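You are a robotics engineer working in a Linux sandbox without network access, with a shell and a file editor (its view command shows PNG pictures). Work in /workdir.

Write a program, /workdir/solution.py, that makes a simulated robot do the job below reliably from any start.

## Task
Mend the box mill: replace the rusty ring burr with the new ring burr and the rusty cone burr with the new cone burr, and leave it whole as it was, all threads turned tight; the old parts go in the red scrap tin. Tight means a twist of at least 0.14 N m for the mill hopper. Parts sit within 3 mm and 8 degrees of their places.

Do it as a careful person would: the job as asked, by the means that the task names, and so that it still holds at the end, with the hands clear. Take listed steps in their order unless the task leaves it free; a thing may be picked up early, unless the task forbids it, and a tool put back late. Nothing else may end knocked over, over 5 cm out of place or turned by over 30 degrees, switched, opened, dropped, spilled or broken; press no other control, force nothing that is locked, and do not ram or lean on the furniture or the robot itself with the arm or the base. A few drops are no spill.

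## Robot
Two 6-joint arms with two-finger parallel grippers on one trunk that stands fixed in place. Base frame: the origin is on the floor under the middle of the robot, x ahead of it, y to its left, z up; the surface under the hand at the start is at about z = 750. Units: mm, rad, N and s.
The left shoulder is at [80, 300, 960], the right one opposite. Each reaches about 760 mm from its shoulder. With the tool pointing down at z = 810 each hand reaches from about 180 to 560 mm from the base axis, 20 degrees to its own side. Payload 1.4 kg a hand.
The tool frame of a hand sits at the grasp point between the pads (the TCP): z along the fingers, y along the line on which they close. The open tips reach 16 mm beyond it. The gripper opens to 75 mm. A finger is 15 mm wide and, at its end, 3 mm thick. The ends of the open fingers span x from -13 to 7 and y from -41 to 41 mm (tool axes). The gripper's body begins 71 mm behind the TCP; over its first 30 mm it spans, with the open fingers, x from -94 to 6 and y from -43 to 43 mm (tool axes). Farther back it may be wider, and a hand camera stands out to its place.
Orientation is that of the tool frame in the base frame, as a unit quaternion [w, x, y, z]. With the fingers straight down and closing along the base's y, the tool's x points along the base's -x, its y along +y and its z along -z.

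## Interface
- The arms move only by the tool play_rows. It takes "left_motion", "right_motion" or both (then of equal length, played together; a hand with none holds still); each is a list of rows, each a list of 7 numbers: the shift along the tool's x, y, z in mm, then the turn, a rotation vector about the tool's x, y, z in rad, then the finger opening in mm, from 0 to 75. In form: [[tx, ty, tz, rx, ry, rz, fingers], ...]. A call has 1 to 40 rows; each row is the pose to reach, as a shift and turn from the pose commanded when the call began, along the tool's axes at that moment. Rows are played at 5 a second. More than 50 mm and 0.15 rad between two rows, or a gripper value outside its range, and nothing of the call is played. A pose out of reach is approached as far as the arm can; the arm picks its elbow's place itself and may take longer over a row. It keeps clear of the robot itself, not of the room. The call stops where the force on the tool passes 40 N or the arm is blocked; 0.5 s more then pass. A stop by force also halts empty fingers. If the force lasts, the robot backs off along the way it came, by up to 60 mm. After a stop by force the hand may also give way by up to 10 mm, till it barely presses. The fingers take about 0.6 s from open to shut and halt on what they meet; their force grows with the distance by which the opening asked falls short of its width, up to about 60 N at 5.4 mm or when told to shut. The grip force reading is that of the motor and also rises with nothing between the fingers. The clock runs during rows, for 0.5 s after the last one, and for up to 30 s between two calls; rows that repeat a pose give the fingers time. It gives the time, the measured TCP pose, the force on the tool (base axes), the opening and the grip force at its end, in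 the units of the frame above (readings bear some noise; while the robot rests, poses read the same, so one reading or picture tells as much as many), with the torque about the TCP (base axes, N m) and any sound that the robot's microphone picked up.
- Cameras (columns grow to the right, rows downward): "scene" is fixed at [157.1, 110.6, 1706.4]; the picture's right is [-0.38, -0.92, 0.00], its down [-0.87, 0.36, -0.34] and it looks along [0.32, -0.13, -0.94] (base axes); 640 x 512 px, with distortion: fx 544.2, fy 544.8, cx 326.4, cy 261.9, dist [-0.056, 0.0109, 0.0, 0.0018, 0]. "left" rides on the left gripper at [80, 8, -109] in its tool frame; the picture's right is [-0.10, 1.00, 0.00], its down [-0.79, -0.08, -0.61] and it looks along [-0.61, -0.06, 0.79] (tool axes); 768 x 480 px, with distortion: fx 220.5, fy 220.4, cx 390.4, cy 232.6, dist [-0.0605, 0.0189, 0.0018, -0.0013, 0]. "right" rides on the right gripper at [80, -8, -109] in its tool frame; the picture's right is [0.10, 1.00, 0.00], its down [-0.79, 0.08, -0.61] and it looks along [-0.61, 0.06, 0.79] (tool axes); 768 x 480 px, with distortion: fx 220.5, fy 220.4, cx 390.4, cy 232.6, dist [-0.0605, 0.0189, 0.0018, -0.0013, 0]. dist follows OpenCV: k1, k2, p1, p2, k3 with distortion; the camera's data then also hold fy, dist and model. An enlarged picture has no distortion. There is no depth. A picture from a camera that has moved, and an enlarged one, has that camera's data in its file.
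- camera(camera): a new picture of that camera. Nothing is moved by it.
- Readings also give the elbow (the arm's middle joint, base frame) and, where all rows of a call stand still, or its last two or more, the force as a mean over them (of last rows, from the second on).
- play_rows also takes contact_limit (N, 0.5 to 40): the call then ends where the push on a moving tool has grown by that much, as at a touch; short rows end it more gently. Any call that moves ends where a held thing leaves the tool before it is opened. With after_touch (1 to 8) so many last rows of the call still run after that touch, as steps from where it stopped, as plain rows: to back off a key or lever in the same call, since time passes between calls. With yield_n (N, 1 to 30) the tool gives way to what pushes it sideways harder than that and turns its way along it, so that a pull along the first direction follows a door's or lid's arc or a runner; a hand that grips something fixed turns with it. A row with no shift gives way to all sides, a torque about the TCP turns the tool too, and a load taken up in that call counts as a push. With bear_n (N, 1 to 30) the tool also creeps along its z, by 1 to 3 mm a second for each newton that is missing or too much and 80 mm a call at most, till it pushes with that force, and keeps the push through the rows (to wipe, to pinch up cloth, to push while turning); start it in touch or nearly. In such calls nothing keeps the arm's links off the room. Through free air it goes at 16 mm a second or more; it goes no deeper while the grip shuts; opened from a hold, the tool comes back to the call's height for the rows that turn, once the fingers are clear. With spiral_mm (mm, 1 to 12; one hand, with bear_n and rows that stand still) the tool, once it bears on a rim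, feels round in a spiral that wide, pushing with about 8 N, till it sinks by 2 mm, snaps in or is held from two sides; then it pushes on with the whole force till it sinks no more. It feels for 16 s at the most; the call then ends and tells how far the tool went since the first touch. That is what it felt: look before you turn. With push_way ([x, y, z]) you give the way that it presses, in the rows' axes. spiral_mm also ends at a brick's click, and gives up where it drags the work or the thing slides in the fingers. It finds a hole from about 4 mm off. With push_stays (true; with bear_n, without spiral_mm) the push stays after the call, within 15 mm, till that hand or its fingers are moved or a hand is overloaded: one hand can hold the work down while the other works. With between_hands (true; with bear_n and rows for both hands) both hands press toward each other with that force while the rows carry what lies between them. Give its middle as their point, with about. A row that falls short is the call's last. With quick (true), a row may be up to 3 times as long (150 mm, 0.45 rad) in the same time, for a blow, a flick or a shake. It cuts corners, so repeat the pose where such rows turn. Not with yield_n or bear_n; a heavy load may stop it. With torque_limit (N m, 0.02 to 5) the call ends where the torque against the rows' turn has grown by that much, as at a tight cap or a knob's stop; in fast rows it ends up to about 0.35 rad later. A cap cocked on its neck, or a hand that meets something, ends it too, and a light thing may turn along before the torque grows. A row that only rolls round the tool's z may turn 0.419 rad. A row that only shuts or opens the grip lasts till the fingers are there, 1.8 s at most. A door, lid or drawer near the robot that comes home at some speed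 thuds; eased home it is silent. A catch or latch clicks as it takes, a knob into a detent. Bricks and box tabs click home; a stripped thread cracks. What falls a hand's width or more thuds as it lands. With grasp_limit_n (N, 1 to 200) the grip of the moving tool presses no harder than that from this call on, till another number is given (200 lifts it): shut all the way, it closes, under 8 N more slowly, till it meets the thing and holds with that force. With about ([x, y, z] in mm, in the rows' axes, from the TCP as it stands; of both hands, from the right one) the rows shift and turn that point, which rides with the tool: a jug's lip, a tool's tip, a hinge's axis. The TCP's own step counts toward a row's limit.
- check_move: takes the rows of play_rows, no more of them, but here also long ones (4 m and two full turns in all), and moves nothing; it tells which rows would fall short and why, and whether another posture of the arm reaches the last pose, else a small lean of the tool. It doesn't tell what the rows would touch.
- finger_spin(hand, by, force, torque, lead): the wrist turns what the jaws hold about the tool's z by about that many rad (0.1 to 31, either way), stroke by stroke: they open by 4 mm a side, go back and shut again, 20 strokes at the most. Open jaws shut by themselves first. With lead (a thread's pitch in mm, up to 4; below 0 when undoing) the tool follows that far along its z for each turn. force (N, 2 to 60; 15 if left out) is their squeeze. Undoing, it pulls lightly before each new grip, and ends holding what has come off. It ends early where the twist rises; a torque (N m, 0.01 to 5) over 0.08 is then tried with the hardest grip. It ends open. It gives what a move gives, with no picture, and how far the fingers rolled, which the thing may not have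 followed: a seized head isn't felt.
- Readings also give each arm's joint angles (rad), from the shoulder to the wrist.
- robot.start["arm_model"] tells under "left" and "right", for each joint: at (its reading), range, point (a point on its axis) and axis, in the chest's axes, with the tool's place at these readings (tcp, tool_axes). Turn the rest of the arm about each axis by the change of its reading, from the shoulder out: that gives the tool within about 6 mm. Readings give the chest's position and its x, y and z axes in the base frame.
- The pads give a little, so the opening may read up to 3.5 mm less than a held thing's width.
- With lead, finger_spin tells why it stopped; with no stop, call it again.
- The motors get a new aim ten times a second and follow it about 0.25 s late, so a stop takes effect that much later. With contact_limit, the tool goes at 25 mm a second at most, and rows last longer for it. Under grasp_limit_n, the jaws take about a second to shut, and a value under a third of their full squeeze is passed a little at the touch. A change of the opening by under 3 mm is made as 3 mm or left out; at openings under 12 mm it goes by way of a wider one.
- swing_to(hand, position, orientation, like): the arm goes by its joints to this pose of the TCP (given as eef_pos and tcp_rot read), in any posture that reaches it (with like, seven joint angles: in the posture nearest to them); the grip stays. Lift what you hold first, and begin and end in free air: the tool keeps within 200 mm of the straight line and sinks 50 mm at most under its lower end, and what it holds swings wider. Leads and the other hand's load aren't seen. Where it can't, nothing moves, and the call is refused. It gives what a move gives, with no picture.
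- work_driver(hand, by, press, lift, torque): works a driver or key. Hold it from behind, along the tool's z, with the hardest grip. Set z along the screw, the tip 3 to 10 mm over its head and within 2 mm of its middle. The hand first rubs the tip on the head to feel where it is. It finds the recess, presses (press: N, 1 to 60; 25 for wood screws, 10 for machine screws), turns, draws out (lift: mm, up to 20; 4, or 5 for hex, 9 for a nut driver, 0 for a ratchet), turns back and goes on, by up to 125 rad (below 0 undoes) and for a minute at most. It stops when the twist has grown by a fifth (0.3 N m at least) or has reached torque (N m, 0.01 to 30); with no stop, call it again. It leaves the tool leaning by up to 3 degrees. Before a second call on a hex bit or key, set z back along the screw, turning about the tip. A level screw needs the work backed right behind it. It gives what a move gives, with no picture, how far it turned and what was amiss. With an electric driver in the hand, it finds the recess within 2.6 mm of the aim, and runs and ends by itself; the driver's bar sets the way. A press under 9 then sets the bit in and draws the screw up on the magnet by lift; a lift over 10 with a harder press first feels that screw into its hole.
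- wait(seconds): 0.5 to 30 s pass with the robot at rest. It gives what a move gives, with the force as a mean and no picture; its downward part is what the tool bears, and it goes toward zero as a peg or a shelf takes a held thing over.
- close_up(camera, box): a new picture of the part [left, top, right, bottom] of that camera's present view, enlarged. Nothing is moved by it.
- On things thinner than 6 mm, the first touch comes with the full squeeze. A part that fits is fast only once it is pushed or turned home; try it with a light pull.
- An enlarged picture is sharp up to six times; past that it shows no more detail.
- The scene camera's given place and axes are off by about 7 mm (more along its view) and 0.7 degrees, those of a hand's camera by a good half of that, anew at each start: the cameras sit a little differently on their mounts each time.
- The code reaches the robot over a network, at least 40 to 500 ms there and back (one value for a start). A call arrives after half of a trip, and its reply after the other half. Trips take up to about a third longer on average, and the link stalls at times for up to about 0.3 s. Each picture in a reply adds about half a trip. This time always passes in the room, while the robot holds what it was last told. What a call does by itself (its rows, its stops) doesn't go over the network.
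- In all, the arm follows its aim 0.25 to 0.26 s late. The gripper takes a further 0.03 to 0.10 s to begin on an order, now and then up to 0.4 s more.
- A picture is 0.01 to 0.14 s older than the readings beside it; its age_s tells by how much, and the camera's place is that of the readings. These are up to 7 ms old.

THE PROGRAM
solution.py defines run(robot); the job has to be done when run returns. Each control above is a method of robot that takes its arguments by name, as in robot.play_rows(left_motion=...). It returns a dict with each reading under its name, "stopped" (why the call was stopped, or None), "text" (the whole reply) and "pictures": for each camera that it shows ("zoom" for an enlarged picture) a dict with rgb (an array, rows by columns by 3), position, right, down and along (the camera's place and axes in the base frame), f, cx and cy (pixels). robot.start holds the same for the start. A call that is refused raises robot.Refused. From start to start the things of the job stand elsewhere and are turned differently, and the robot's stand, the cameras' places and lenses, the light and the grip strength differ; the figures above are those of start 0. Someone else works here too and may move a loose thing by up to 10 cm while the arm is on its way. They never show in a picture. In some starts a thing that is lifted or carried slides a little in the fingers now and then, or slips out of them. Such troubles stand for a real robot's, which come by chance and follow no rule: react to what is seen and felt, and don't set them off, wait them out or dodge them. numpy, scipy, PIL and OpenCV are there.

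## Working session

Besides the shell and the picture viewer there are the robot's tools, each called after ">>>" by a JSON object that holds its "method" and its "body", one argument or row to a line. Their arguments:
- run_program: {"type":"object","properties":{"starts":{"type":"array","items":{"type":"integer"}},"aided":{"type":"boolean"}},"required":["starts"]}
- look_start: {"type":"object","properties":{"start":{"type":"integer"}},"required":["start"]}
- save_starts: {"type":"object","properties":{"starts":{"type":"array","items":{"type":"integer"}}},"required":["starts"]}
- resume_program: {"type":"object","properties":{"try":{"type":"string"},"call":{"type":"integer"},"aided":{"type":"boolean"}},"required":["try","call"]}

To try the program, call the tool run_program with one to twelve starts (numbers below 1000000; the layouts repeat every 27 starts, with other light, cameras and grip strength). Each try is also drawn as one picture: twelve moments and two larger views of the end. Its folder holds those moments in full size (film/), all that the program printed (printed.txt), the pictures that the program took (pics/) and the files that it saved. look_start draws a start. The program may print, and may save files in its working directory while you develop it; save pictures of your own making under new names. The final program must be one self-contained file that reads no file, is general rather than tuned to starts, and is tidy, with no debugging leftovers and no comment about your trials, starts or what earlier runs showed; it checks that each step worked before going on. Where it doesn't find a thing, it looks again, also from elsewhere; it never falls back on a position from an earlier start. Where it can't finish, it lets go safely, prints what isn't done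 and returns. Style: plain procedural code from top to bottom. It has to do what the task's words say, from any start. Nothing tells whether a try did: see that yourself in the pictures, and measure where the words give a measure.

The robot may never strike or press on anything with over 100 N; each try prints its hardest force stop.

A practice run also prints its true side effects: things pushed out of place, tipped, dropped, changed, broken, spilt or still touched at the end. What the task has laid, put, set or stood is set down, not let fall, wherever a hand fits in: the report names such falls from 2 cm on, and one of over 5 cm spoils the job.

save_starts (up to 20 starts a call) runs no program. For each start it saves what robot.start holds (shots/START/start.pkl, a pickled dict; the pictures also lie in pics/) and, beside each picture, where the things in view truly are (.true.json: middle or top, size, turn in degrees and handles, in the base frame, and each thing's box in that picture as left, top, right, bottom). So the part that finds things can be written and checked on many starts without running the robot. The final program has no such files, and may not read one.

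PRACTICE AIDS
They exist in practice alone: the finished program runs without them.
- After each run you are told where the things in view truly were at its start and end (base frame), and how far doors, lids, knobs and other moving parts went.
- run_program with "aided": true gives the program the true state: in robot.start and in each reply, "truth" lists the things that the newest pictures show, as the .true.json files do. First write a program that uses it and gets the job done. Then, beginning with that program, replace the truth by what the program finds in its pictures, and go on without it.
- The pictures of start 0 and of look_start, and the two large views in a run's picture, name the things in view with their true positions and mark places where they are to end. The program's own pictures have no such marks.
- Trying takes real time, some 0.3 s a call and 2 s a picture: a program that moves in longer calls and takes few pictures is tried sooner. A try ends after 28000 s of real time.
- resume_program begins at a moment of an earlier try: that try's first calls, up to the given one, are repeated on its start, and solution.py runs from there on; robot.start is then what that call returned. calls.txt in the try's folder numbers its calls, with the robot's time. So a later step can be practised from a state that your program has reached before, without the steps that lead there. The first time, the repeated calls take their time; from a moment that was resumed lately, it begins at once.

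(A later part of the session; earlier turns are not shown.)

```bash
cd /workdir; cat src/b_arm.py src/h_plan.py
```

```text
# ---------------------------------------------------------------- the arms

DOWN = np.diag([-1.0, 1.0, -1.0])
WRIST = np.array([44.0, 0.0, 166.3])
SHOULDER = {hand: np.array([60.0, 300 * side, 960]) for hand, side in SIDE.items()}
LIMITS = np.array([[-2.58, -1.53, 0.45, -1.535, 0.04, -2.058], [2.58, 2.05, 3.05, 1.535, 3.10, 2.058]])


def linkage(hand, q):
    """The places of shoulder, elbow, forearm's end and wrist, and the axes there."""
    R = rot(-SIDE[hand] * q[0] * Z)
    points = [SHOULDER[hand] + 20 * R[:, 0]]
    for angle, link in ((q[1], (0, 0, 264)), (q[2] - np.pi / 2, (245, 0, 60)), (q[3] - np.pi / 2, (0, 0, -74))):
        R = R @ rot(angle * Y)
        points.append(points[-1] + R @ link)
    return points, R


def forward(hand, q):
    points, R = linkage(hand, q)
    R = R @ rot(SIDE[hand] * (q[4] - np.pi / 2) * X) @ rot(SIDE[hand] * q[5] * Z) @ DOWN
    return R, points[-1] + R @ WRIST


def joints_for(hand, pose):
    """The joint readings at which the tool truly has this pose, or these poses; NaN out of reach."""
    x, y, z = np.moveaxis(pose[1] - pose[0] @ WRIST - SHOULDER[hand], -1, 0)
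    M, swing = np.moveaxis(pose[0] @ DOWN, (-2, -1), (0, 1)), np.arctan2(y, x)
    aside = [np.cos(swing) * M[1, k] - np.sin(swing) * M[0, k] for k in range(3)]
    pitch = np.arctan2(np.cos(swing) * M[0, 2] + np.sin(swing) * M[1, 2], M[2, 2])
    out, up, fore = np.hypot(x, y) - 20 + 74 * np.sin(pitch), z + 74 * np.cos(pitch), np.hypot(245, 60)
    c = (out ** 2 + up ** 2 - 264 ** 2 - fore ** 2) / (2 * 264 * fore)
    bend = np.arccos(np.where(abs(c) < 1, c, np.nan))
    shoulder = np.arctan2(out, up) - np.arctan2(fore * np.sin(bend), 264 + fore * c)
    elbow, side = bend + np.arctan2(60, 245), SIDE[hand]
    q = [-side * swing, shoulder, elbow, pitch - shoulder - elbow + np.pi,
         np.pi / 2 - side * np.arcsin(np.clip(aside[2], -1, 1)), side * np.arctan2(aside[0], aside[1])]
    return np.stack(q, axis=-1) - S['offsets'][hand]


def slack(q):
    """How far the tightest joint is from its end."""
    return np.nan_to_num(np.minimum(q - LIMITS[0], LIMITS[1] - q).min(-1), nan=-1)


def strain(hand, pose):
    """How awkwardly the arm stands in this pose, or these poses; infinite if it can't get there."""
    q = joints_for(hand, pose)
    tilt = np.arccos(np.clip(-pose[0][..., 2, 2], -1, 1))
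    cost = (0.1 / np.maximum(slack(q), 0.06)) ** 2 + 0.15 * q[..., 5] ** 2 + (tilt - 0.15) ** 2
    return np.where(slack(q) > 0.06, cost, np.inf)


def bearing(hand, point):
    return heading(point - SHOULDER[hand])


def span(hand, points):
    return np.linalg.norm((points - SHOULDER[hand])[..., :2], axis=-1)


def pointing(yaw, tilt):
    """Fingers down, the camera behind them as seen along yaw, then tilted forward by tilt."""
    return rot(yaw * Z) @ rot(-tilt * Y) @ DOWN


def reading(hand, name):
    return np.array(S['now'][hand + '_' + name], float)


def joints(hand):
    return np.delete(reading(hand, 'joint angles'), 2)


def opening(hand):
    return float(reading(hand, 'grip_width'))


def tool(hand):
    """Where the tool truly is, as far as its joints' offsets are known."""
    q = joints(hand)
    return shifted(forward(hand, q + S['offsets'][hand]), reading(hand, 'eef_pos') - forward(hand, q)[1])


def act(control, **arguments):
    try:
        reply = getattr(S['robot'], control)(**arguments)
    except S['robot'].Refused as refusal:
        raise Trouble('the robot refused a move (%s)' % refusal)
    if 'left_eef_pos' in reply:
        S['now'] = reply
    S['heard'] += str(reply.get('heard') or '')
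    return reply


def play(hand, moves, **options):
    """Play these shifts and turns, and keep track of what the hand holds."""
    rows = [[*map(float, move), S['fingers'][hand]] for move in moves]
    reply = act('play_rows', **{hand + '_motion': rows}, **options)
    if hand in S['held']:
        name, grip = S['held'][hand]
        S['poses'][name] = chain(tool(hand), grip)
        if opening(hand) < model(name)['width'] - 4:
            del S['held'][hand]
            S['unsure'].add(name)
            raise Trouble('the %s slipped from the fingers' % name)
    if reply['stopped'] and not options:
        raise Trouble('the %s arm was stopped (%s)' % (hand, reply['stopped']))
    return reply


def follow(hand, poses, **options):
    """Lead the tool through these poses; gives the reply of the last call."""
    for first in range(0, len(poses), 22):
        lead = [tool(hand)] + line(tool(hand), poses[first], 45, 0.14)
        path = [joints_for(hand, pose) for pose in lead + poses[first + 1:first + 22]]
        if np.isnan(path).any():
            raise Trouble('a pose is out of reach')
        here = inverse(forward(hand, path[0]))
        reply = play(hand, [gap(IDENTITY, chain(here, forward(hand, q))) for q in path[1:]], **options)
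        if reply['stopped']:
            break
    return reply


def glide(hand, pose, mm=25.0):
    follow(hand, line(tool(hand), pose, mm))


def settle(hand, pose, within=0.7):
    """The joints stick a little: ask again for most of what is missing."""
    for _ in range(3):
        miss = gap(tool(hand), pose)
        if norm(miss[:3] * [1, 1, 0.4]) < within and norm(miss[3:]) < DEG:
            break
        glide(hand, nudged(tool(hand), 0.8 * miss))


def set_fingers(hand, width, **options):
    S['fingers'][hand] = float(width)
    play(hand, np.zeros((2, 6)), **options)


def press(hand, force, rows, **options):
    """Bear straight down with this force."""
    return play(hand, np.zeros((rows, 6)), bear_n=force, push_way=(-tool(hand)[0][2]).tolist(), **options)


# ---------------------------------------------------------------- choosing grips and places
# A grip is the part's pose in the tool frame.  A goal is 'mill', 'tin', 'table' (upright) or 'side' (lying).

SPINS = np.array([rot(yaw * DEG * Z) for yaw in range(0, 360, 10)])
KNOB = 67 * X  # held here, the crank is only carried to where its hub can be taken


def upward(point):
    """The way in which to leave a point: straight up, but slanting outward by the edge of the robot's stand."""
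    beyond = BODY[0, :4] @ np.r_[point, 1]
    return Z + 0.6 * BODY[0, beyond.argmax(), :3] * (beyond.max() < 25)


def tightness(hand, name, grip=None):
    """A measure for poses of the tool: how crowded it is round this part and on the way up.
    With a grip, the part in the fingers counts too.  The fingers must not take the tin's wall along with the part."""
    solids, fingers = obstacles(hand, [name]), hand_balls(model(name)['gape'])
    loaded = np.vstack([fingers, load_balls(name, grip)]) if grip else fingers
    walls = placed(MODELS['tin']['solids'], S['poses']['tin'])
    shutting = np.vstack([hand_balls(model(name)['width'] + more)[:, :3] for more in (-8, 4)])

    def measure_at(pose):
        worst = 0 if distances(walls, apply(pose, shutting)).min() > 1 else np.inf
        for rise, balls in ((0, fingers), (12, loaded), (HOVER, fingers)):
            if worst < np.inf:
                worst = max(worst, crowding(hand, shifted(pose, rise * upward(pose[1])), balls, solids))
        return worst
    return measure_at


def easiest(hand, poses, costs, rise, tight):
    """Among the tool's poses, the one that is easiest to take and to leave upward: cost and pose."""
    costs = costs + np.maximum(strain(hand, poses), strain(hand, shifted(poses, rise * Z)))
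    R, p = np.broadcast_to(poses[0], costs.shape + (3, 3)), np.broadcast_to(poses[1], costs.shape + (3,))
    least, choice, tried = np.inf, None, 0
    ranks = np.unique(np.geomspace(1, np.isfinite(costs).sum() + 1, 600).astype(int).clip(max=costs.size)) - 1
    for i in zip(*np.unravel_index(np.argsort(costs, axis=None)[ranks], costs.shape)):
        if costs[i] >= least or tried > 60:
            break
        cost = costs[i] + tight((R[i], p[i]))
        tried += cost < np.inf
        if cost < least:
            least, choice = cost, (R[i], p[i])
    return least, choice


def lift_for(name):
    pose = S['poses'][name]
    return max(TABLE + ALOFT - apply(pose, model(name)['corners'])[:, 2].min(), 0) if on_spindle(pose) else HOVER


def approaches(name):
    """Ways to put the fingers on either side of the part as it lies: (turns, point held, depth, cost)."""
    R, holds = S['poses'][name][0], [(height * Z, depth) for height, depth in model(name)['holds']]
    if name.endswith('ring') and R[2, 2] < -0.7:
        holds = [(2 * model(name)['middle'] - point, depth) for point, depth in holds]
    if name != 'crank':
        return [(rot(heading(R[2]) * Z) @ SPINS, *hold, 0.2 * k) for k, hold in enumerate(holds)]
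    across, along = SPINS[abs(wrap(np.arange(36), 18)) <= 4], SPINS[abs(wrap(np.arange(36) - 9, 18)) <= 2]
    if R[2, 2] > 0.7:  # standing
        by_hub = [(spin[None], *holds[0], 0) for spin in across]
        by_knob = [(SPINS, KNOB + 20 * Z, 10, 2)]
    elif R[2, 2] < -0.7:  # upside down
        by_hub = [(spin[None], 8 * Z, 10, 0) for spin in across]
        by_knob = [(spin[None], KNOB + 11 * Z, 10, 2) for spin in across[::2]]
    else:  # lying: with a finger between hub and knob, or by the hub's ends
        by_the_ends = np.array([rot(way * np.pi / 2 * X) for way in (1, -1)])
        by_hub = [(along, *holds[1], 0), (by_the_ends, 10 * Z, 13, 0)]
        by_knob = [(along, KNOB + 20 * Z, 13, 2)]
    return by_hub if on_spindle(S['poses'][name]) else by_hub + by_knob


def grips(hand, name):
    """For each slant of the fingers to the part, the easiest way to take it as it lies: (cost, grip)."""
    pose, tight, ways = S['poses'][name], tightness(hand, name), []
    for spins, point, depth, extra in approaches(name):
        for slant in range(-175, 185, 5):
            R = pose[0] @ spins @ pointing(0, slant * DEG)
            R = R[(R[:, 2, 2] < -0.5) & (abs(R[:, 2, 1]) < 0.45)]
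            if len(R):
                poses = R, apply(pose, point) - depth * R[:, :, 2]
                cost, choice = easiest(hand, poses, extra + 6 * R[:, 2, 1] ** 2, lift_for(name), tight)
                if choice:
                    ways.append((cost, chain(inverse(choice), pose)))
    return ways


def table_spots(name, taker):
    """Free points of the table near the things on it, and how ill each would suit the hand that comes for the part."""
    points = GRID[::5, ::5].reshape(-1, 3)
    near = distances(fence([S['poses'][big][1] for big in BIG], 180 - model(name)['size']), points)[0] < 0
    free = distances(np.vstack(solids_about([name])), points + 3 * Z).min(0) - min(model(name)['size'], 32)
    ok, away = near & (free > 12) & (points[:, 0] > 240), span(taker, points)
    costs = 30 / free.clip(12, 60) + ((away - 350) / 120) ** 2 + 4 * (abs(away - 345) > 110)
    return points[ok], costs[ok]


def from_the_top(name, R):
    """The tool's pose, as seen from the foot of a lying part, in which it can take the part to stand it up."""
    height, depth = model(name)['holds'][0]
    turn = pointing(heading(-R[:, 2]), 35 * DEG)
    return turn, height * R[:, 2] - depth * turn[:, 2]


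def ways_to_rest(hand, name, grip, goal):
    """The attitudes in which this grip can set the part down: (cost, pose over the origin).
    A part may be let go of a little askew, as it then rocks to its rest."""
    tilts = {'tin': model(name)['tilts'], 'table': (0,), 'side': model(name)['tilts'][1:2]}[goal]
    axis, leans = grip[0][1], (0, -10, 10, -18, 18)
    if name == 'crank' and abs(axis[0]) < 0.9:  # it rests only with its arm level, so it is tipped over sideways
        axis, leans = X, (0, 45, -45) if goal == 'side' else (0,)
    ways = [(6 * (off * DEG) ** 2, spin @ rot((tilt + off) * DEG * axis))
            for tilt in {*tilts, *np.negative(tilts)} for off in leans for spin in SPINS]
    if goal == 'tin':
        across = level(bearing(hand, middle('tin')) + np.pi / 2)
        ways += [(6 * tip ** 2, rot(-tip * across) @ R) for cost, R in ways if not cost for tip in (0.2, 0.4, 0.6)]
    return [(cost, resting(name, R, np.zeros(3))) for cost, R in ways if R[2] @ grip[0][2] < -0.5]


def choose_place(hand, name, grip, goal, taker):
    """The easiest pose in which to leave the part at that goal: its cost, and the pose or None."""
    shape, hold, tight_empty = model(name), inverse(grip), tightness(hand, name)
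    tight = tight_empty if goal == 'mill' else tightness(hand, name, grip)
    if goal == 'mill':
        if hand != S['worker'] or -hold[0][2, 2] < np.cos(33 * DEG) or hold[1] @ X > KNOB @ X / 2:
            return np.inf, None
        mill = S['poses']['mill']
        R = mill[0] @ (S['crank turn'][None] if name == 'crank' else SPINS)
        feet, costs, rise = apply(mill, shape['home'] * Z), 0, ALOFT - shape['home']
    else:
        ways = ways_to_rest(hand, name, grip, goal)
        if goal == 'tin':
            points = apply(S['poses']['tin'], [[x, y, 4] for x in range(-44, 45, 11) for y in range(-30, 31, 10)])
            costs = np.zeros(len(points))
        else:
            points, costs = table_spots(name, taker if goal == 'table' else hand)
        if not ways or not len(points):
            return np.inf, None
        R = np.array([pose[0] for _, pose in ways])[:, None]
        feet = np.array([pose[1] for _, pose in ways])[:, None] + points
        costs, rise = np.array([cost for cost, _ in ways])[:, None] + costs, HOVER
    if goal == 'side':
        next_grips = [from_the_top(name, pose[0]) for _, pose in ways]
        turns, shifts = (np.array(column)[:, None] for column in zip(*next_grips))
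        costs = costs + strain(hand, (turns, feet + shifts))

    def trouble(pose):
        part = chain(pose, grip)
        return tight(pose) + (tight_empty(shifted(from_the_top(name, part[0]), part[1])) if goal == 'side' else 0)

    cost, choice = easiest(hand, (R @ hold[0], feet + R @ hold[1]), costs, rise, trouble)
    return cost, choice and chain(choice, grip)


def plan(name, aim):
    """The next move of a part toward its aim: hand, grip, goal and the part's pose there."""
    taker = nearest_hand(middle('tin'), S['calibrated']) if aim == 'tin' else S['worker']
    if holder(name):
        ways = [(0, holder(name), S['held'][holder(name)][1])]
    else:
        ways = [(cost, hand, grip) for hand in S['calibrated'] for cost, grip in grips(hand, name)]
    for goal in dict.fromkeys((aim, 'table', 'side')):
        moves = []
        for cost, hand, grip in sorted(ways, key=lambda way: way[0]):
            if len(moves) < 8:
                more, pose = choose_place(hand, name, grip, goal, taker)
                if pose:
                    moves.append((-cost - more, (hand, grip, goal, pose)))
        if moves:
            dbg_plan(name, -best(moves)[0], *best(moves)[1])
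            return best(moves)[1]
    if not holder(name):
        S['unsure'].add(name)
    raise Trouble('no hand can move the %s' % name)


def hopper_stroke(hand, way):
    """The widest easy turn of the hand round the hopper: the tool's first pose in the mill's frame, and the angle."""
    mill, tight = S['poses']['mill'], tightness(hand, 'hopper')
    ahead = bearing(hand, mill[1]) - heading(mill[0][:, 0])
    for half in range(100, 10, -10):
        for tilt in (10, 15, 20, 25, 30):
            turns = [pointing(ahead + way * yaw * DEG, tilt * DEG) for yaw in range(-half, half + 1, 10)]
            poses = [(R, 116 * Z - 10 * R[:, 2]) for R in turns]
            if all(strain(hand, shifted(chain(mill, pose), rise * Z)) < 1.2 and tight(chain(mill, pose)) < 3
                   for pose in poses for rise in (0, HOVER)):
                dbg('stroke', half, tilt)
                return poses[0], 2 * half * DEG
    raise Trouble('the hopper is out of reach')
```

```bash
cd /workdir; cat src/i_work.py src/j_run.py; cat dev/build.py dev/ed.py
```

```text
# ---------------------------------------------------------------- moving parts

SQUEEZE = 55


def backed_off(pose, way=Z):
    """The tool drawn back from a part, as nearly along this way as the fingers on either side of it allow."""
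    closing = pose[0][:, 1]
    return shifted(pose, HOVER * (way - (way @ closing) * closing))


def descend(hand, name, goal):
    """Lower the open fingers round a part and shut them."""
    glide(hand, goal, 10)
    if norm(gap(tool(hand), goal)[:3]) < 12:
        settle(hand, goal, 1)
    if norm(gap(tool(hand), goal)[:3]) < 6:
        set_fingers(hand, 0, grasp_limit_n=SQUEEZE)
    if abs(opening(hand) - model(name)['width']) > 3:
        S['unsure'].add(name)
        raise Trouble('the fingers missed the %s' % name)


def let_go(hand, name):
    S['held'].pop(hand, None)
    set_fingers(hand, model(name)['gape'])
    glide(hand, backed_off(tool(hand)), 12)


def try_pull(hand):
    """Make sure by a light pull that the hopper is off its thread."""
    before = tool(hand)[1][2]
    glide(hand, shifted(tool(hand), 16 * Z), 4)
    dbg_truth('pulled %.1f' % (tool(hand)[1][2] - before), hand, 'hopper')
    if tool(hand)[1][2] < before + 5:
        glide(hand, shifted(tool(hand), -14 * Z), 4)
        let_go(hand, 'hopper')
        note_thread(THREAD - np.pi)
        raise Trouble('the hopper is not yet free')


def take(hand, name, grip):
    """Pick a part up and lift it clear."""
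    S['fingers'][hand] = float(model(name)['gape'])
    goal = chain(S['poses'][name], inverse(grip))
    up = upward(goal[1])
    for _ in range(3):
        travel(hand, backed_off(goal, up))
        if on_spindle(S['poses'][name]):
            sight(hand, 'mill', 26)
        if name in riders('tin'):
            sight(hand, 'tin', 38)
        if norm(in_mill(S['poses'][name])[1][:2]) > 2:
            sight(hand, name, 26)
        aimed, goal = goal, chain(S['poses'][name], inverse(grip))
        if strain(hand, goal) == np.inf or tightness(hand, name)(shifted(goal, 2 * Z)) == np.inf:
            raise Trouble('the %s lies otherwise than it seemed' % name)
        if norm(gap(aimed, goal)[:3]) < 5:
            break
    rise = lift_for(name)
    descend(hand, name, goal)
    dbg_truth('shut', hand, name)
    S['held'][hand] = name, chain(inverse(tool(hand)), S['poses'][name])
    lifted = shifted(tool(hand), rise * up)
    if name == 'hopper' and on_spindle(S['poses'][name]):
        try_pull(hand)
    glide(hand, lifted, 8)
    settle(hand, lifted, 2)
    see_held(hand)


def set_down(hand, name, pose, goal):
    """Stand the held part on the table or in the tin."""
    travel(hand, chain(shifted(pose, HOVER * Z), inverse(S['held'][hand][1])))
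    if goal == 'tin':
        in_tin = chain(inverse(S['poses']['tin']), pose)
        sight(hand, 'tin', 38)
        pose = chain(S['poses']['tin'], in_tin)
    see_held(hand)
    grip = S['held'][hand][1]
    down = chain(pose, inverse(grip))
    if strain(hand, down) == np.inf or tightness(hand, name, grip)(shifted(down, 2 * Z)) == np.inf:
        raise Trouble('there is no room for the %s as it is held' % name)
    glide(hand, shifted(down, 8 * Z), 10)
    settle(hand, shifted(down, 8 * Z), 1.5)
    glide(hand, shifted(down, -3 * Z), 3)
    dbg_truth('down', hand, name)
    if norm(gap(tool(hand), down)[:3]) > 14:
        raise Trouble('something is in the way of the %s' % name)
    let_go(hand, name)
    tilt = min(model(name)['tilts'], key=lambda tilt: abs(tilt * DEG - lean(pose))) * DEG
    R = rot((tilt - lean(pose)) * unit(np.cross(Z, pose[0][:, 2]))) @ pose[0]
    S['poses'][name] = resting(name, R, middle(name, pose) * [1, 1, 0] + (TABLE + 4 * (goal == 'tin')) * Z)
    sight(hand, name, 15)
    dbg_truth('left', hand, name)


def height_of(name):
    return in_mill(S['poses'][name])[1][2]


def on_axis(hand, R, height):
    """The tool's pose that holds its part on the mill's axis, turned by R and with its foot at this height."""
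    return chain(chain(S['poses']['mill'], (R, height * Z)), inverse(S['held'][hand][1]))


def thread_in(hand, name, R, aside):
    """Lower the held part home; tells whether it went.  Short steps that all lead downward keep the sticky
    joints going one way, so that each step can put the aim right.  On a rim, light circling finds the way in."""
    mouth, home = model(name)['mouth'], model(name)['home']
    settle(hand, on_axis(hand, R, max(height_of(name), mouth + 15)), 1.5)
    glide(hand, on_axis(hand, R, mouth + 12), 10)
    sight(hand, 'mill', 5)
    see_held(hand)
    for above in (9, 6, 3.5, 1.5, -6):
        glide(hand, shifted(on_axis(hand, R, mouth + above), aside), 2.5)
        if above < 4: dbg_truth('over', hand, name)
    if height_of(name) > mouth - 3:
        centre = on_axis(hand, R, height_of(name) - 1.5)
        follow(hand, [shifted(centre, min(1 + k / 6, 3.5) * level(k * np.pi / 4)) for k in range(20)] + [centre])
        dbg_truth('circled', hand, name)
    for _ in range(2):
        if home + 2 < height_of(name) < mouth - 3:
            glide(hand, on_axis(hand, R, home - 1.5), 6)
            dbg_truth('sunk', hand, name)
    return height_of(name) < home + 4


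def fit_in(hand, name, pose):
    """Take the held part to its place in the mill, and let go of it there."""
    R = in_mill(pose)[0]
    travel(hand, on_axis(hand, R, ALOFT))
    sight(hand, 'mill', 20)
    see_held(hand)
    if choose_place(hand, name, S['held'][hand][1], 'mill', hand)[1] is None:
        raise Trouble('the %s has shifted in the fingers' % name)
    S['heard'] = ''
    if not any(thread_in(hand, name, R, 0.8 * (k > 1) * level(k * np.pi / 2)) for k in range(6)):
        raise Trouble('the %s does not go in' % name)
    if name == 'crank':
        snap_on(hand)
    let_go(hand, name)
    S['poses'][name] = chain(S['poses']['mill'], (R, model(name)['home'] * Z))
    sight(hand, 'mill', 5)
    sight(hand, name, 5)
    dbg_truth('left', hand, name)


def snap_on(hand):
    """Push the crank home, ever harder until it snaps; then ease off."""
    press(hand, 30, 12)
    for _ in range(5):
        dbg_truth('pressed', hand, 'crank')
        if 'snap' in S['heard']:
            break
        if follow(hand, line(tool(hand), shifted(tool(hand), -8 * Z), 3), contact_limit=20)['stopped']:
            break
    for _ in range(2):
        press(hand, 1, 10)


def arrived(name, aim):
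    pose = S['poses'][name]
    if holder(name):
        return False
    if aim == 'tin':
        return outside('tin', middle(name)) < -5 and middle(name)[2] < TABLE + 32
    if aim == 'table':
        return pose[1][2] < TABLE + 25 and lean(pose) < 10 * DEG and abs(span(S['worker'], pose[1]) - 345) < 135
    R, foot = in_mill(pose)
    if name == 'crank' and ('snap' not in S['heard'] or norm(rotvec(R @ S['crank turn'].T)) > 6 * DEG):
        return False
    return abs(foot - model(name)['home'] * Z).max() < 3 and lean((R, foot)) < 5 * DEG


def bring(name, aim):
    """Get a part to its aim, by way of the table where one grip or one hand won't do."""
    for _ in range(5):
        if name in S['unsure']:
            search(name)
        if arrived(name, aim):
            return
        if not holder(name):
            hand, grip, _, _ = plan(name, aim)
            take(hand, name, grip)
        hand, _, goal, pose = plan(name, aim)
        if goal == 'mill':
            fit_in(hand, name, pose)
        else:
            set_down(hand, name, pose, goal)
    raise Trouble('the %s does not get there' % name)


# ---------------------------------------------------------------- the hopper's thread

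def circle_hopper(hand, angle, step=0.13, **options):
    """Swing the tool round the mill's axis, along the thread; gives how far it went and whether it was stopped."""
    start, foot = tool(hand), S['poses']['mill'][1]
    poses = [shifted(turned(start, rot(a * Z), foot), a / (2 * np.pi) * PITCH * Z)
             for a in np.linspace(0, angle, int(abs(angle) / step) + 2)[1:]]
    stopped = follow(hand, poses, **options)['stopped']
    return angle / 2 + wrap(gap(start, tool(hand))[5] - angle / 2), stopped


def grip_hopper(hand, start, back):
    """Take the hopper at the start of a stroke: from afar, or by opening and swinging back."""
    if back:
        set_fingers(hand, 75)
        circle_hopper(hand, back)
        sight(hand, 'mill', 5)
    else:
        S['fingers'][hand] = 75.0
        for _ in range(2):
            travel(hand, shifted(chain(S['poses']['mill'], start), HOVER * Z))
            sight(hand, 'mill', 20)
    descend(hand, 'hopper', chain(S['poses']['mill'], start))


def note_thread(angle):
    S['thread'] = angle
    rise = np.clip(angle - THREAD, -THREAD, 0) / (2 * np.pi) * PITCH
    S['poses']['hopper'] = chain(S['poses']['mill'], shifted(IDENTITY, (MODELS['hopper']['home'] + rise) * Z))


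def unscrew_hopper():
    """Turn the hopper a little farther than its thread is long."""
    hand, went = S['worker'], 0
    start, stroke = hopper_stroke(hand, 1)
    while S['thread'] < THREAD + 0.3:
        grip_hopper(hand, start, -went)
        went, _ = circle_hopper(hand, np.clip(THREAD + 0.6 - S['thread'], 0.8, stroke))
        note_thread(S['thread'] + went)
        dbg_truth('turned', hand, 'hopper')
    let_go(hand, 'hopper')
    sight(hand, 'mill', 5)


def tighten_hopper():
    """Turn the hopper down until it twice withstands a twist well over the one asked for."""
    hand, went, stops = S['worker'], 0, 0
    start, stroke = hopper_stroke(hand, -1)
    while stops < 2:
        if S['thread'] < -np.pi:
            raise Trouble('the hopper does not get tight')
        grip_hopper(hand, start, went)
        went, mill = 0, S['poses']['mill']
        while stops < 2 and went < stroke - 0.35:
            far = S['thread'] > 1.2 and not stops
            angle = min(stroke - went, S['thread'] - 0.8 if far else 0.5)
            turn, stopped = circle_hopper(hand, -angle, 0.13 if far else 0.04, torque_limit=0.35)
            went, stops = went - turn, stops + 1 if stopped else 0
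            note_thread(S['thread'] + turn)
            dbg_truth('turned %.2f %s' % (turn, stopped), hand, 'hopper')
            if not far:
                sight(hand, 'mill', 5)
                if abs(gap(mill, S['poses']['mill'])[5]) > 4 * DEG:
                    stops = 2
    let_go(hand, 'hopper')
    sight(hand, 'mill', 5)
    sight(hand, 'hopper', 5)
    left = (in_mill(S['poses']['hopper'])[1][2] - MODELS['ring']['home']) / PITCH * 2 * np.pi
    dbg('left', left)
    if left > 0.55 * THREAD:
        note_thread(min(left, THREAD))
        raise Trouble('the hopper is stuck high on its thread')
    note_thread(0)


# ---------------------------------------------------------------- the job

def begin(robot):
    S.clear()
    S.update(robot=robot,
             now=robot.start,  # the newest readings
             busy='left',  # the hand at work; the other one stands aside
             heard='',  # the sounds since the last part was fitted
             thread=0,  # the angle by which the hopper is undone
             attempt=0,  # how often the present step has failed
             poses={},  # for each thing, where it was last seen or left
             unsure={*BIG, 'new ring', 'new cone'},  # the things that have to be looked for
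             held={},  # for a hand with a load, the part and its pose in the tool frame
             calibrated=[],  # the hands whose joints' offsets have been measured
             offsets={hand: np.zeros(6) for hand in SIDE},
             fingers=dict.fromkeys(SIDE, 75.0),  # the opening asked of each hand
             views={hand: as_picture(robot.start['pictures'][hand]) for hand in SIDE})
    S['mount'] = {hand: chain(inverse(tool(hand)), S['views'][hand]['pose']) for hand in SIDE}  # camera in tool frame
    S['stated eye'] = {hand: S['mount'][hand][1] for hand in SIDE}
    S['mount score'] = dict.fromkeys(SIDE, 0.4)


def get_ready():
    """Calibrate the hand that works on the mill and the one that fetches the spares."""
    S['worker'] = nearest_hand(middle('mill'), SIDE)
    for name in ('mill', 'board'):
        hand = nearest_hand(middle(name), SIDE)
        if hand not in S['calibrated']:
            calibrate(hand, name)
    inspect('tin')
    S['poses'].update({'new ring': S['poses']['board'], 'new cone': S['poses']['board']})


def study_mill():
    """Note the parts in the mill, and which way its crank points."""
    hand = S['worker']
    look_at(hand, apply(S['poses']['mill'], 130 * Z), 110)
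    sight(hand, 'mill', 20)
    hub = chain(S['poses']['mill'], shifted(IDENTITY, MODELS['crank']['home'] * Z))
    pic = close_up(hand, hub[1], 90, BIG)
    guesses = [(hub[0] @ rot(yaw * DEG * Z), hub[1]) for yaw in range(0, 360, 3)]
    score, pose = match(pic, crank_edges, guesses, 3, 0.8, (1.5, (0.5, 0.5, 3)))
    dbg_fit('study', 'crank', pic, score, hub, pose)
    if score < MODELS['crank']['sure']:
        raise Trouble('the crank is not to be seen')
    S['crank turn'] = rot(heading(in_mill(pose)[0][:, 0]) * Z)
    S['poses']['crank'] = hub[0] @ S['crank turn'], hub[1]
    for name in ('rusty ring', 'rusty cone'):
        S['poses'][name] = chain(S['poses']['mill'], shifted(IDENTITY, model(name)['home'] * Z))
    note_thread(0)


def remove_hopper():
    if S['thread'] < THREAD:
        unscrew_hopper()
    bring('hopper', 'table')


def fit_hopper():
    if S['thread'] <= -np.pi:
        remove_hopper()
    if S['thread'] >= THREAD:
        bring('hopper', 'mill')
    tighten_hopper()


def withdraw():
    """After a mishap: open fingers that hold no load, and go straight up until all is clear."""
    hand = S['busy']
    if hand not in S['held'] and not S['fingers'][hand]:
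        set_fingers(hand, min(opening(hand) + 22, 75))
    height = tool(hand)[1][2] + HOVER
    if 'mill' in S['poses'] and norm(in_mill(tool(hand))[1][:2]) < 70:
        height = TABLE + ALOFT + HOVER
    if tool(hand)[1][2] < TABLE + ALOFT + HOVER - 10:
        goal = raised(hand, tool(hand), height)
        glide(hand, goal, 10)
        settle(hand, goal, 3)


def persist(step, *arguments):
    """Try a step until it has worked, or too often; tells which."""
    for attempt in range(6):
        S['attempt'] = attempt
        try:
            if attempt:
                withdraw()
            survey()
            step(*arguments)
            return True
        except Trouble as trouble:
            print('Trouble:', trouble)
    return False


def unload():
    """Set down on the table whatever is still held."""
    withdraw()
    for hand, (name, _) in list(S['held'].items()):
        _, _, goal, pose = plan(name, 'table')
        set_down(hand, name, pose, goal)


def unload_here():
    """Lower whatever is still held until it touches, and let go."""
    for hand, (name, _) in list(S['held'].items()):
        fall = apply(S['poses'][name], model(name)['corners'])[:, 2].min() - TABLE + 3
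        follow(hand, line(tool(hand), shifted(tool(hand), -fall * Z), 5), contact_limit=10)
        let_go(hand, name)


def stand_back():
    travel(S['busy'], parked(S['busy']))


JOB = (('find the things', get_ready),
       ('find the crank', study_mill),
       ('set the new ring burr ready', bring, 'new ring', 'table'),
       ('set the new cone burr ready', bring, 'new cone', 'table'),
       ('take the crank off', bring, 'crank', 'table'),
       ('take the hopper off', remove_hopper),
       ('put the rusty cone burr in the tin', bring, 'rusty cone', 'tin'),
       ('put the rusty ring burr in the tin', bring, 'rusty ring', 'tin'),
       ('fit the new ring burr', bring, 'new ring', 'mill'),
       ('fit the new cone burr', bring, 'new cone', 'mill'),
       ('screw the hopper on tight', fit_hopper),
       ('push the crank on', bring, 'crank', 'mill'))


def run(robot):
    begin(robot)
    for done, (_, *step) in enumerate(JOB):
        dbg('=====', _, S['now']['time_s'])
        if not persist(*step):
            print('Not done:', '; '.join(what for what, *_ in JOB[done:]))
            break
    else:
        print('The mill is mended and the old burrs are in the tin.')
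    S['unsure'].clear()
    if S['held'] and not persist(unload):
        persist(unload_here)
    persist(stand_back)
import ast,glob,re,sys,collections
out=[]
for f in sorted(glob.glob('/workdir/src/*.py')):
    src=open(f).read();L=src.rstrip('\n').split('\n');kill=set()
    def isdbg(n): return isinstance(n,ast.Expr) and isinstance(n.value,ast.Call) and getattr(n.value.func,'id','').startswith('dbg')
    for n in ast.walk(ast.parse(src)):
        if isdbg(n) or isinstance(n,ast.If) and all(map(isdbg,n.body)) and not n.orelse: kill|=set(range(n.lineno-1,n.end_lineno))
    out.append('\n'.join(l for i,l in enumerate(L) if i not in kill).strip('\n'))
s='\n\n\n'.join(out)+'\n'
assert 'dbg' not in s
t=ast.parse(s);open('/workdir/dev/built.py','w').write(s)
loads=collections.Counter(n.id for n in ast.walk(t) if isinstance(n,ast.Name) and isinstance(n.ctx,ast.Load))
for n in t.body:
    names=[n.name] if isinstance(n,(ast.FunctionDef,ast.ClassDef)) else [x.id for x in ast.walk(n) if isinstance(x,ast.Name) and isinstance(x.ctx,ast.Store)] if isinstance(n,ast.Assign) else []
    for k in names:
        if not loads[k] and k not in('run','_'): print('unused',k)
    if isinstance(n,ast.FunctionDef):
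        ld={x.id for x in ast.walk(n) if isinstance(x,ast.Name) and isinstance(x.ctx,ast.Load)}
        for k in {x.id for x in ast.walk(n) if isinstance(x,ast.Name) and isinstance(x.ctx,ast.Store)}|{a.arg for a in n.args.args}:
            if k not in ld and k!='_': print('unused local',n.name,k)
print(len(s.split('\n')),'lines; longest',max(map(len,s.split('\n'))),'; >130:',sum(len(l)>130 for l in s.split('\n')))
if 'go' in sys.argv: open('/workdir/solution.py','w').write(s)
def sub(p,a,b,new):
    p='/workdir/src/'+p;s=open(p).read();i=s.index(a);j=s.index(b,i) if b else len(s)
    open(p,'w').write(s[:i]+new+s[j:])
def rep(p,a,new):
    p='/workdir/src/'+p;s=open(p).read();assert s.count(a)==1,(a,s.count(a));open(p,'w').write(s.replace(a,new))
A,B,C,D,E_,F,G,H,I,J='a_head.py b_arm.py c_edges.py d_fit.py e_state.py f_room.py g_see.py h_plan.py i_work.py j_run.py'.split()
```

```bash
cd /workdir; cat dev/fake.py dev/mc.py; cat dev/layouts.py; ls runs | tail -30
```

```text
import sys,time,io,contextlib; sys.path.insert(0,'/workdir/dev')
import core
from core import *
from layouts import layout
SAVE[0]=False
class Fake:
    Refused=KeyError
    def __init__(s,k,cone_turn=0):
        T,st=layout(k);s.n=0;s.t=0;s.T=T
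        if 'red scrap tin' not in T: T['red scrap tin']=dict(centre=[500,110,764],yaw=30)
        tp=lambda n:(rot(T[n]['yaw']*DEG*Z),np.array([*T[n]['centre'][:2],750.]))
        s.P={'mill':tp('box mill'),'tin':tp('red scrap tin'),'board':tp('spares board')}
        for n,z in(('rusty ring',85),('rusty cone',85),('hopper',85),('crank',141)): s.P[n]=shifted(s.P['mill'],z*Z)
        for n in('new ring','new cone'):
            t=T[n+' burr'];c=np.array(t['centre'],float);tilt=t['tilt']*DEG
            if t['tilt']==0: s.P[n]=np.eye(3),np.array([c[0],c[1],766.]);continue
            if t['tilt']<60:
                l=apply(inverse(s.P['board']),c);k_=int(abs(l[1])-45>abs(l[0])-70);yaw=heading(s.P['board'][0][:,k_]*np.sign(l[k_]))
            else: yaw=bearing('right',c)+cone_turn*DEG;tilt=(96.3 if n=='new cone' else 90)*DEG
            s.P[n]=resting(n,rot(yaw*Z)@rot(tilt*Y),np.array([c[0],c[1],750.]))
        s.q={h:np.delete(np.array(st[h+'_joint angles']),2) for h in SIDE};s.w={h:75. for h in SIDE};s.held={};s.thread=0
        s.start={**st,**s.reply()};s.worst={}
    def reply(s,**k):
        r=dict(stopped=None,time_s=round(s.t,1))
        for h in SIDE: r.update({h+'_joint angles':np.insert(s.q[h],2,0),h+'_eef_pos':forward(h,s.q[h])[1],h+'_grip_width':s.w[h]})
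        return {**r,**k}
    def play_rows(s,**k):
        s.n+=1;h='left' if 'left_motion' in k else 'right';rows=np.array(k[h+'_motion']);T0=last=forward(h,s.q[h]);s.t+=.2*len(rows)+.9;out={}
        assert len(rows)<=40
        for r in rows:
            T=chain(T0,(rot(r[3:6]),r[:3]));g=gap(last,T);assert norm(g[:3])<=50 and norm(g[3:])<=.15,g
            if s.held.get(h,[0])[0]=='hopper' and 85<=s.P['hopper'][1][2]-750<89.5 and abs(g[5])>.01 and r[6]==0:
                if s.thread+g[5]<0: out['stopped']='torque';break
                s.thread=min(s.thread+g[5],THREAD)
            last=T;q=joints_for(h,T);assert slack(q)>-.1,q;s.q[h]=q
            if h in s.held: s.P[s.held[h][0]]=chain(T,s.held[h][1])
            b=s.T.get('shallow washing basket')
            if b:
                B=arm_balls(h,T,hand_balls(s.w[h]));d=(distances(placed(faces([block((-193,193),(-140,140),(0,70))]),(rot(b['yaw']*DEG*Z),np.array([*b['centre'][:2],750.]))),B[:,:3])[0]-B[:,3]).min()
                s.worst['basket']=min(s.worst.get('basket',1e9),round(d))
        w=rows[-1,6]
        if w==0 and h not in s.held:
            n=min((n for n in s.P if n not in BIG and abs(model(n)['gape']-s.w[h])<3),key=lambda n:min(norm(apply(s.P[n],hh*Z)-apply(last,d*Z)) for hh,d in model(n)['holds']))
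            s.held[h]=n,chain(inverse(last),s.P[n]);s.w[h]=model(n)['width']
        elif w>0:
            if h in s.held:
                n,_=s.held.pop(h);P=s.P[n]
                if norm((P[1]-s.P['mill'][1])[:2])<10: s.P[n]=P[0],s.P['mill'][1]+Z*(85+s.thread/np.pi if n=='hopper' else model(n)['home'])
                else:
                    tilt=min(model(n)['tilts'],key=lambda t:abs(t*DEG-lean(P)))*DEG
                    s.P[n]=resting(n,rot((tilt-lean(P))*unit(np.cross(Z,P[0][:,2])))@P[0],middle(n,P)*[1,1,0]+(750+4*(outside('tin',P[1])<0))*Z)
            s.w[h]=w
        if k.get('bear_n',0)>20: out['heard']='snap'
        return s.reply(**out)
    def camera(s,camera): s.n+=1;return dict(pictures=s.start['pictures'])
def R(): return S['robot']
def pic(): R().n+=1;R().t+=.6;R().pics=getattr(R(),'pics',0)+1
def f_measure(hand,name,*a,**k):
    pic();P=R().P[name]
    if name not in BIG and name!='crank' and name in S['poses']: P=between(S['poses'][name][0][:,2],P[0][:,2])@S['poses'][name][0],P[1]
    return np.float64(.9),P
core.measure=core.measure_roughly=f_measure
core.see_held=lambda hand:pic()
core.measure_mount=lambda hand:S['mount score'].update({hand:.8})
core.spot=lambda hand,wide,name:note(name,R().P[name]) if hand=='right' else None
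core.candidates=lambda name,pics,centre:[(np.float64(.8),R().P[name])]
core.scrutinize=lambda hand,name,g:(look_at(hand,middle(name,g),80),f_measure(hand,name))[1]
core.close_up=lambda *a,**k:pic()
core.match=lambda *a,**k:(.9,R().P['crank'])
core.dbg_fit=lambda *a:None
if __name__=='__main__':
    for a in sys.argv[2:]:
        k,turn=(list(map(int,a.split(':')))+[0])[:2];r=Fake(k,turn);t0=time.time();buf=io.StringIO()
        with contextlib.redirect_stdout(buf):
            try: core.run(r)
            except Exception:
                import traceback;traceback.print_exc(file=sys.stdout)
        L=buf.getvalue().split('\n');open(f'/tmp/fake_{a}.txt','w').write(buf.getvalue())
        print('#####',a,'calls',r.n,'pics',getattr(r,'pics',0),'t %.0f'%r.t,'cpu %.0f'%(time.time()-t0),r.worst,'plans',sum('PLAN' in l for l in L),flush=True)
        if sys.argv[1]=='v': print(buf.getvalue())
        else:
            for l in L:
                if re_ok:=any(w in l for w in(('PLAN','stroke') if sys.argv[1]=='p' else ())+('Trouble','Not done','Error','File')): print('  ',l[:230],flush=True)
# usage: mc.py part seed n : how often a part that has fallen near the mill has no plan
import sys,io,contextlib,time,pickle; sys.path.insert(0,'/workdir/dev')
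from fake import *
def setup(k):
    r=Fake(k);begin(r);S['unsure'].clear();S['calibrated']=['left','right']
    for n in BIG: S['poses'][n]=r.P[n]
    S['worker']=nearest_hand(middle('mill'),SIDE);S['busy']=S['worker'];S['crank turn']=np.eye(3);S['attempt']=3
    other,=set(SIDE)-{S['worker']};r.q[other]=joints_for(other,parked(other));S['now']=r.reply()
    for n in('rusty ring','rusty cone','hopper'): S['poses'][n]=r.P[n]
    return r
def draw(name,seed):
    rng=np.random.default_rng(seed);k=int(rng.integers(27));setup(k)
    if name!='crank': S['poses'].pop('hopper');S['thread']=THREAD
    while True:
        p=S['poses']['mill'][1]+rng.uniform(70,220)*level(rng.uniform(0,7));u=rng.random()
        if name=='crank': R=rot((rng.choice([93,-93]) if u<.7 else 0 if u<.85 else 180)*DEG*X)@rot((8*DEG if u>=.85 else 0)*Y)
        else: R=rot(model(name)['tilts'][int(u*3)]*DEG*Y)
        P=resting(name,rot(rng.uniform(0,7)*Z)@R,p)
        if distances(np.vstack(solids_about([name])),apply(P,model(name)['corners'])+Z).min()>0 and all(outside(b,p)>0 for b in BIG): break
    S['poses'][name]=P;return k,P
def attempt(name):
    with contextlib.redirect_stdout(io.StringIO()):
        try: m=plan(name,'tin' if 'rusty' in name else 'table');return m
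        except Trouble: S['unsure'].clear();return None
if __name__=='__main__':
    name=sys.argv[1].replace('_',' ');seeds=eval(sys.argv[2]);bad=[];t=time.time()
    for seed in seeds:
        k,P=draw(name,seed);m=attempt(name)
        if not m:
            bad.append(seed);c=middle(name);M=S['poses']['mill'][1];w=S['worker'];a=bearing(w,M)
            print(seed,'layout',k,'at',c.round(),'rel',(rot(-a*Z)@(c-M))[:2].round(),'span %.0f'%span(w,c),'lean %.0f'%(lean(P)/DEG),'x dir %.0f'%(wrap(heading(P[0][:,0])-a)/DEG),'tin %.0f'%outside('tin',c),flush=True)
    print(name,len(bad),'of',len(seeds),bad,'%.0f s'%(time.time()-t))
import json,glob,pickle,numpy as np
def layout(s):
    T={}
    for k in ([s] if s!=5 else [32,59])+([s+27] if s+27<36 else []):
        for f in glob.glob(f'/workdir/shots/{k}/pics/*.true.json'):
            d=json.load(open(f));d=d if isinstance(d,list) else d.get('things',d)
            for t in d:
                if 'centre' in t: T.setdefault(t['name'],t)
    return T,pickle.load(open(f'/workdir/shots/{s if s!=5 else 32}/start.pkl','rb'))
if __name__=='__main__':
    for s in range(27):
        T,_=layout(s);print(s,[n for n in('box mill','red scrap tin','spares board','new ring burr','new cone burr') if n not in T],{n:(t['centre'],t['size'],t['yaw']) for n,t in T.items() if 'basket' in n})
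    T,_=layout(6);print(T['new cone burr'],T['new ring burr'])
039_start170
040_start159
041_start14
041_start24
041_start3
041_start9
042_start171
042_start172
042_start173
042_start174
042_start175
042_start176
042_start177
042_start178
042_start179
042_start180
042_start181
042_start182
043_start183
043_start184
043_start185
043_start186
043_start187
043_start188
043_start189
043_start190
043_start191
043_start192
043_start193
043_start194
```

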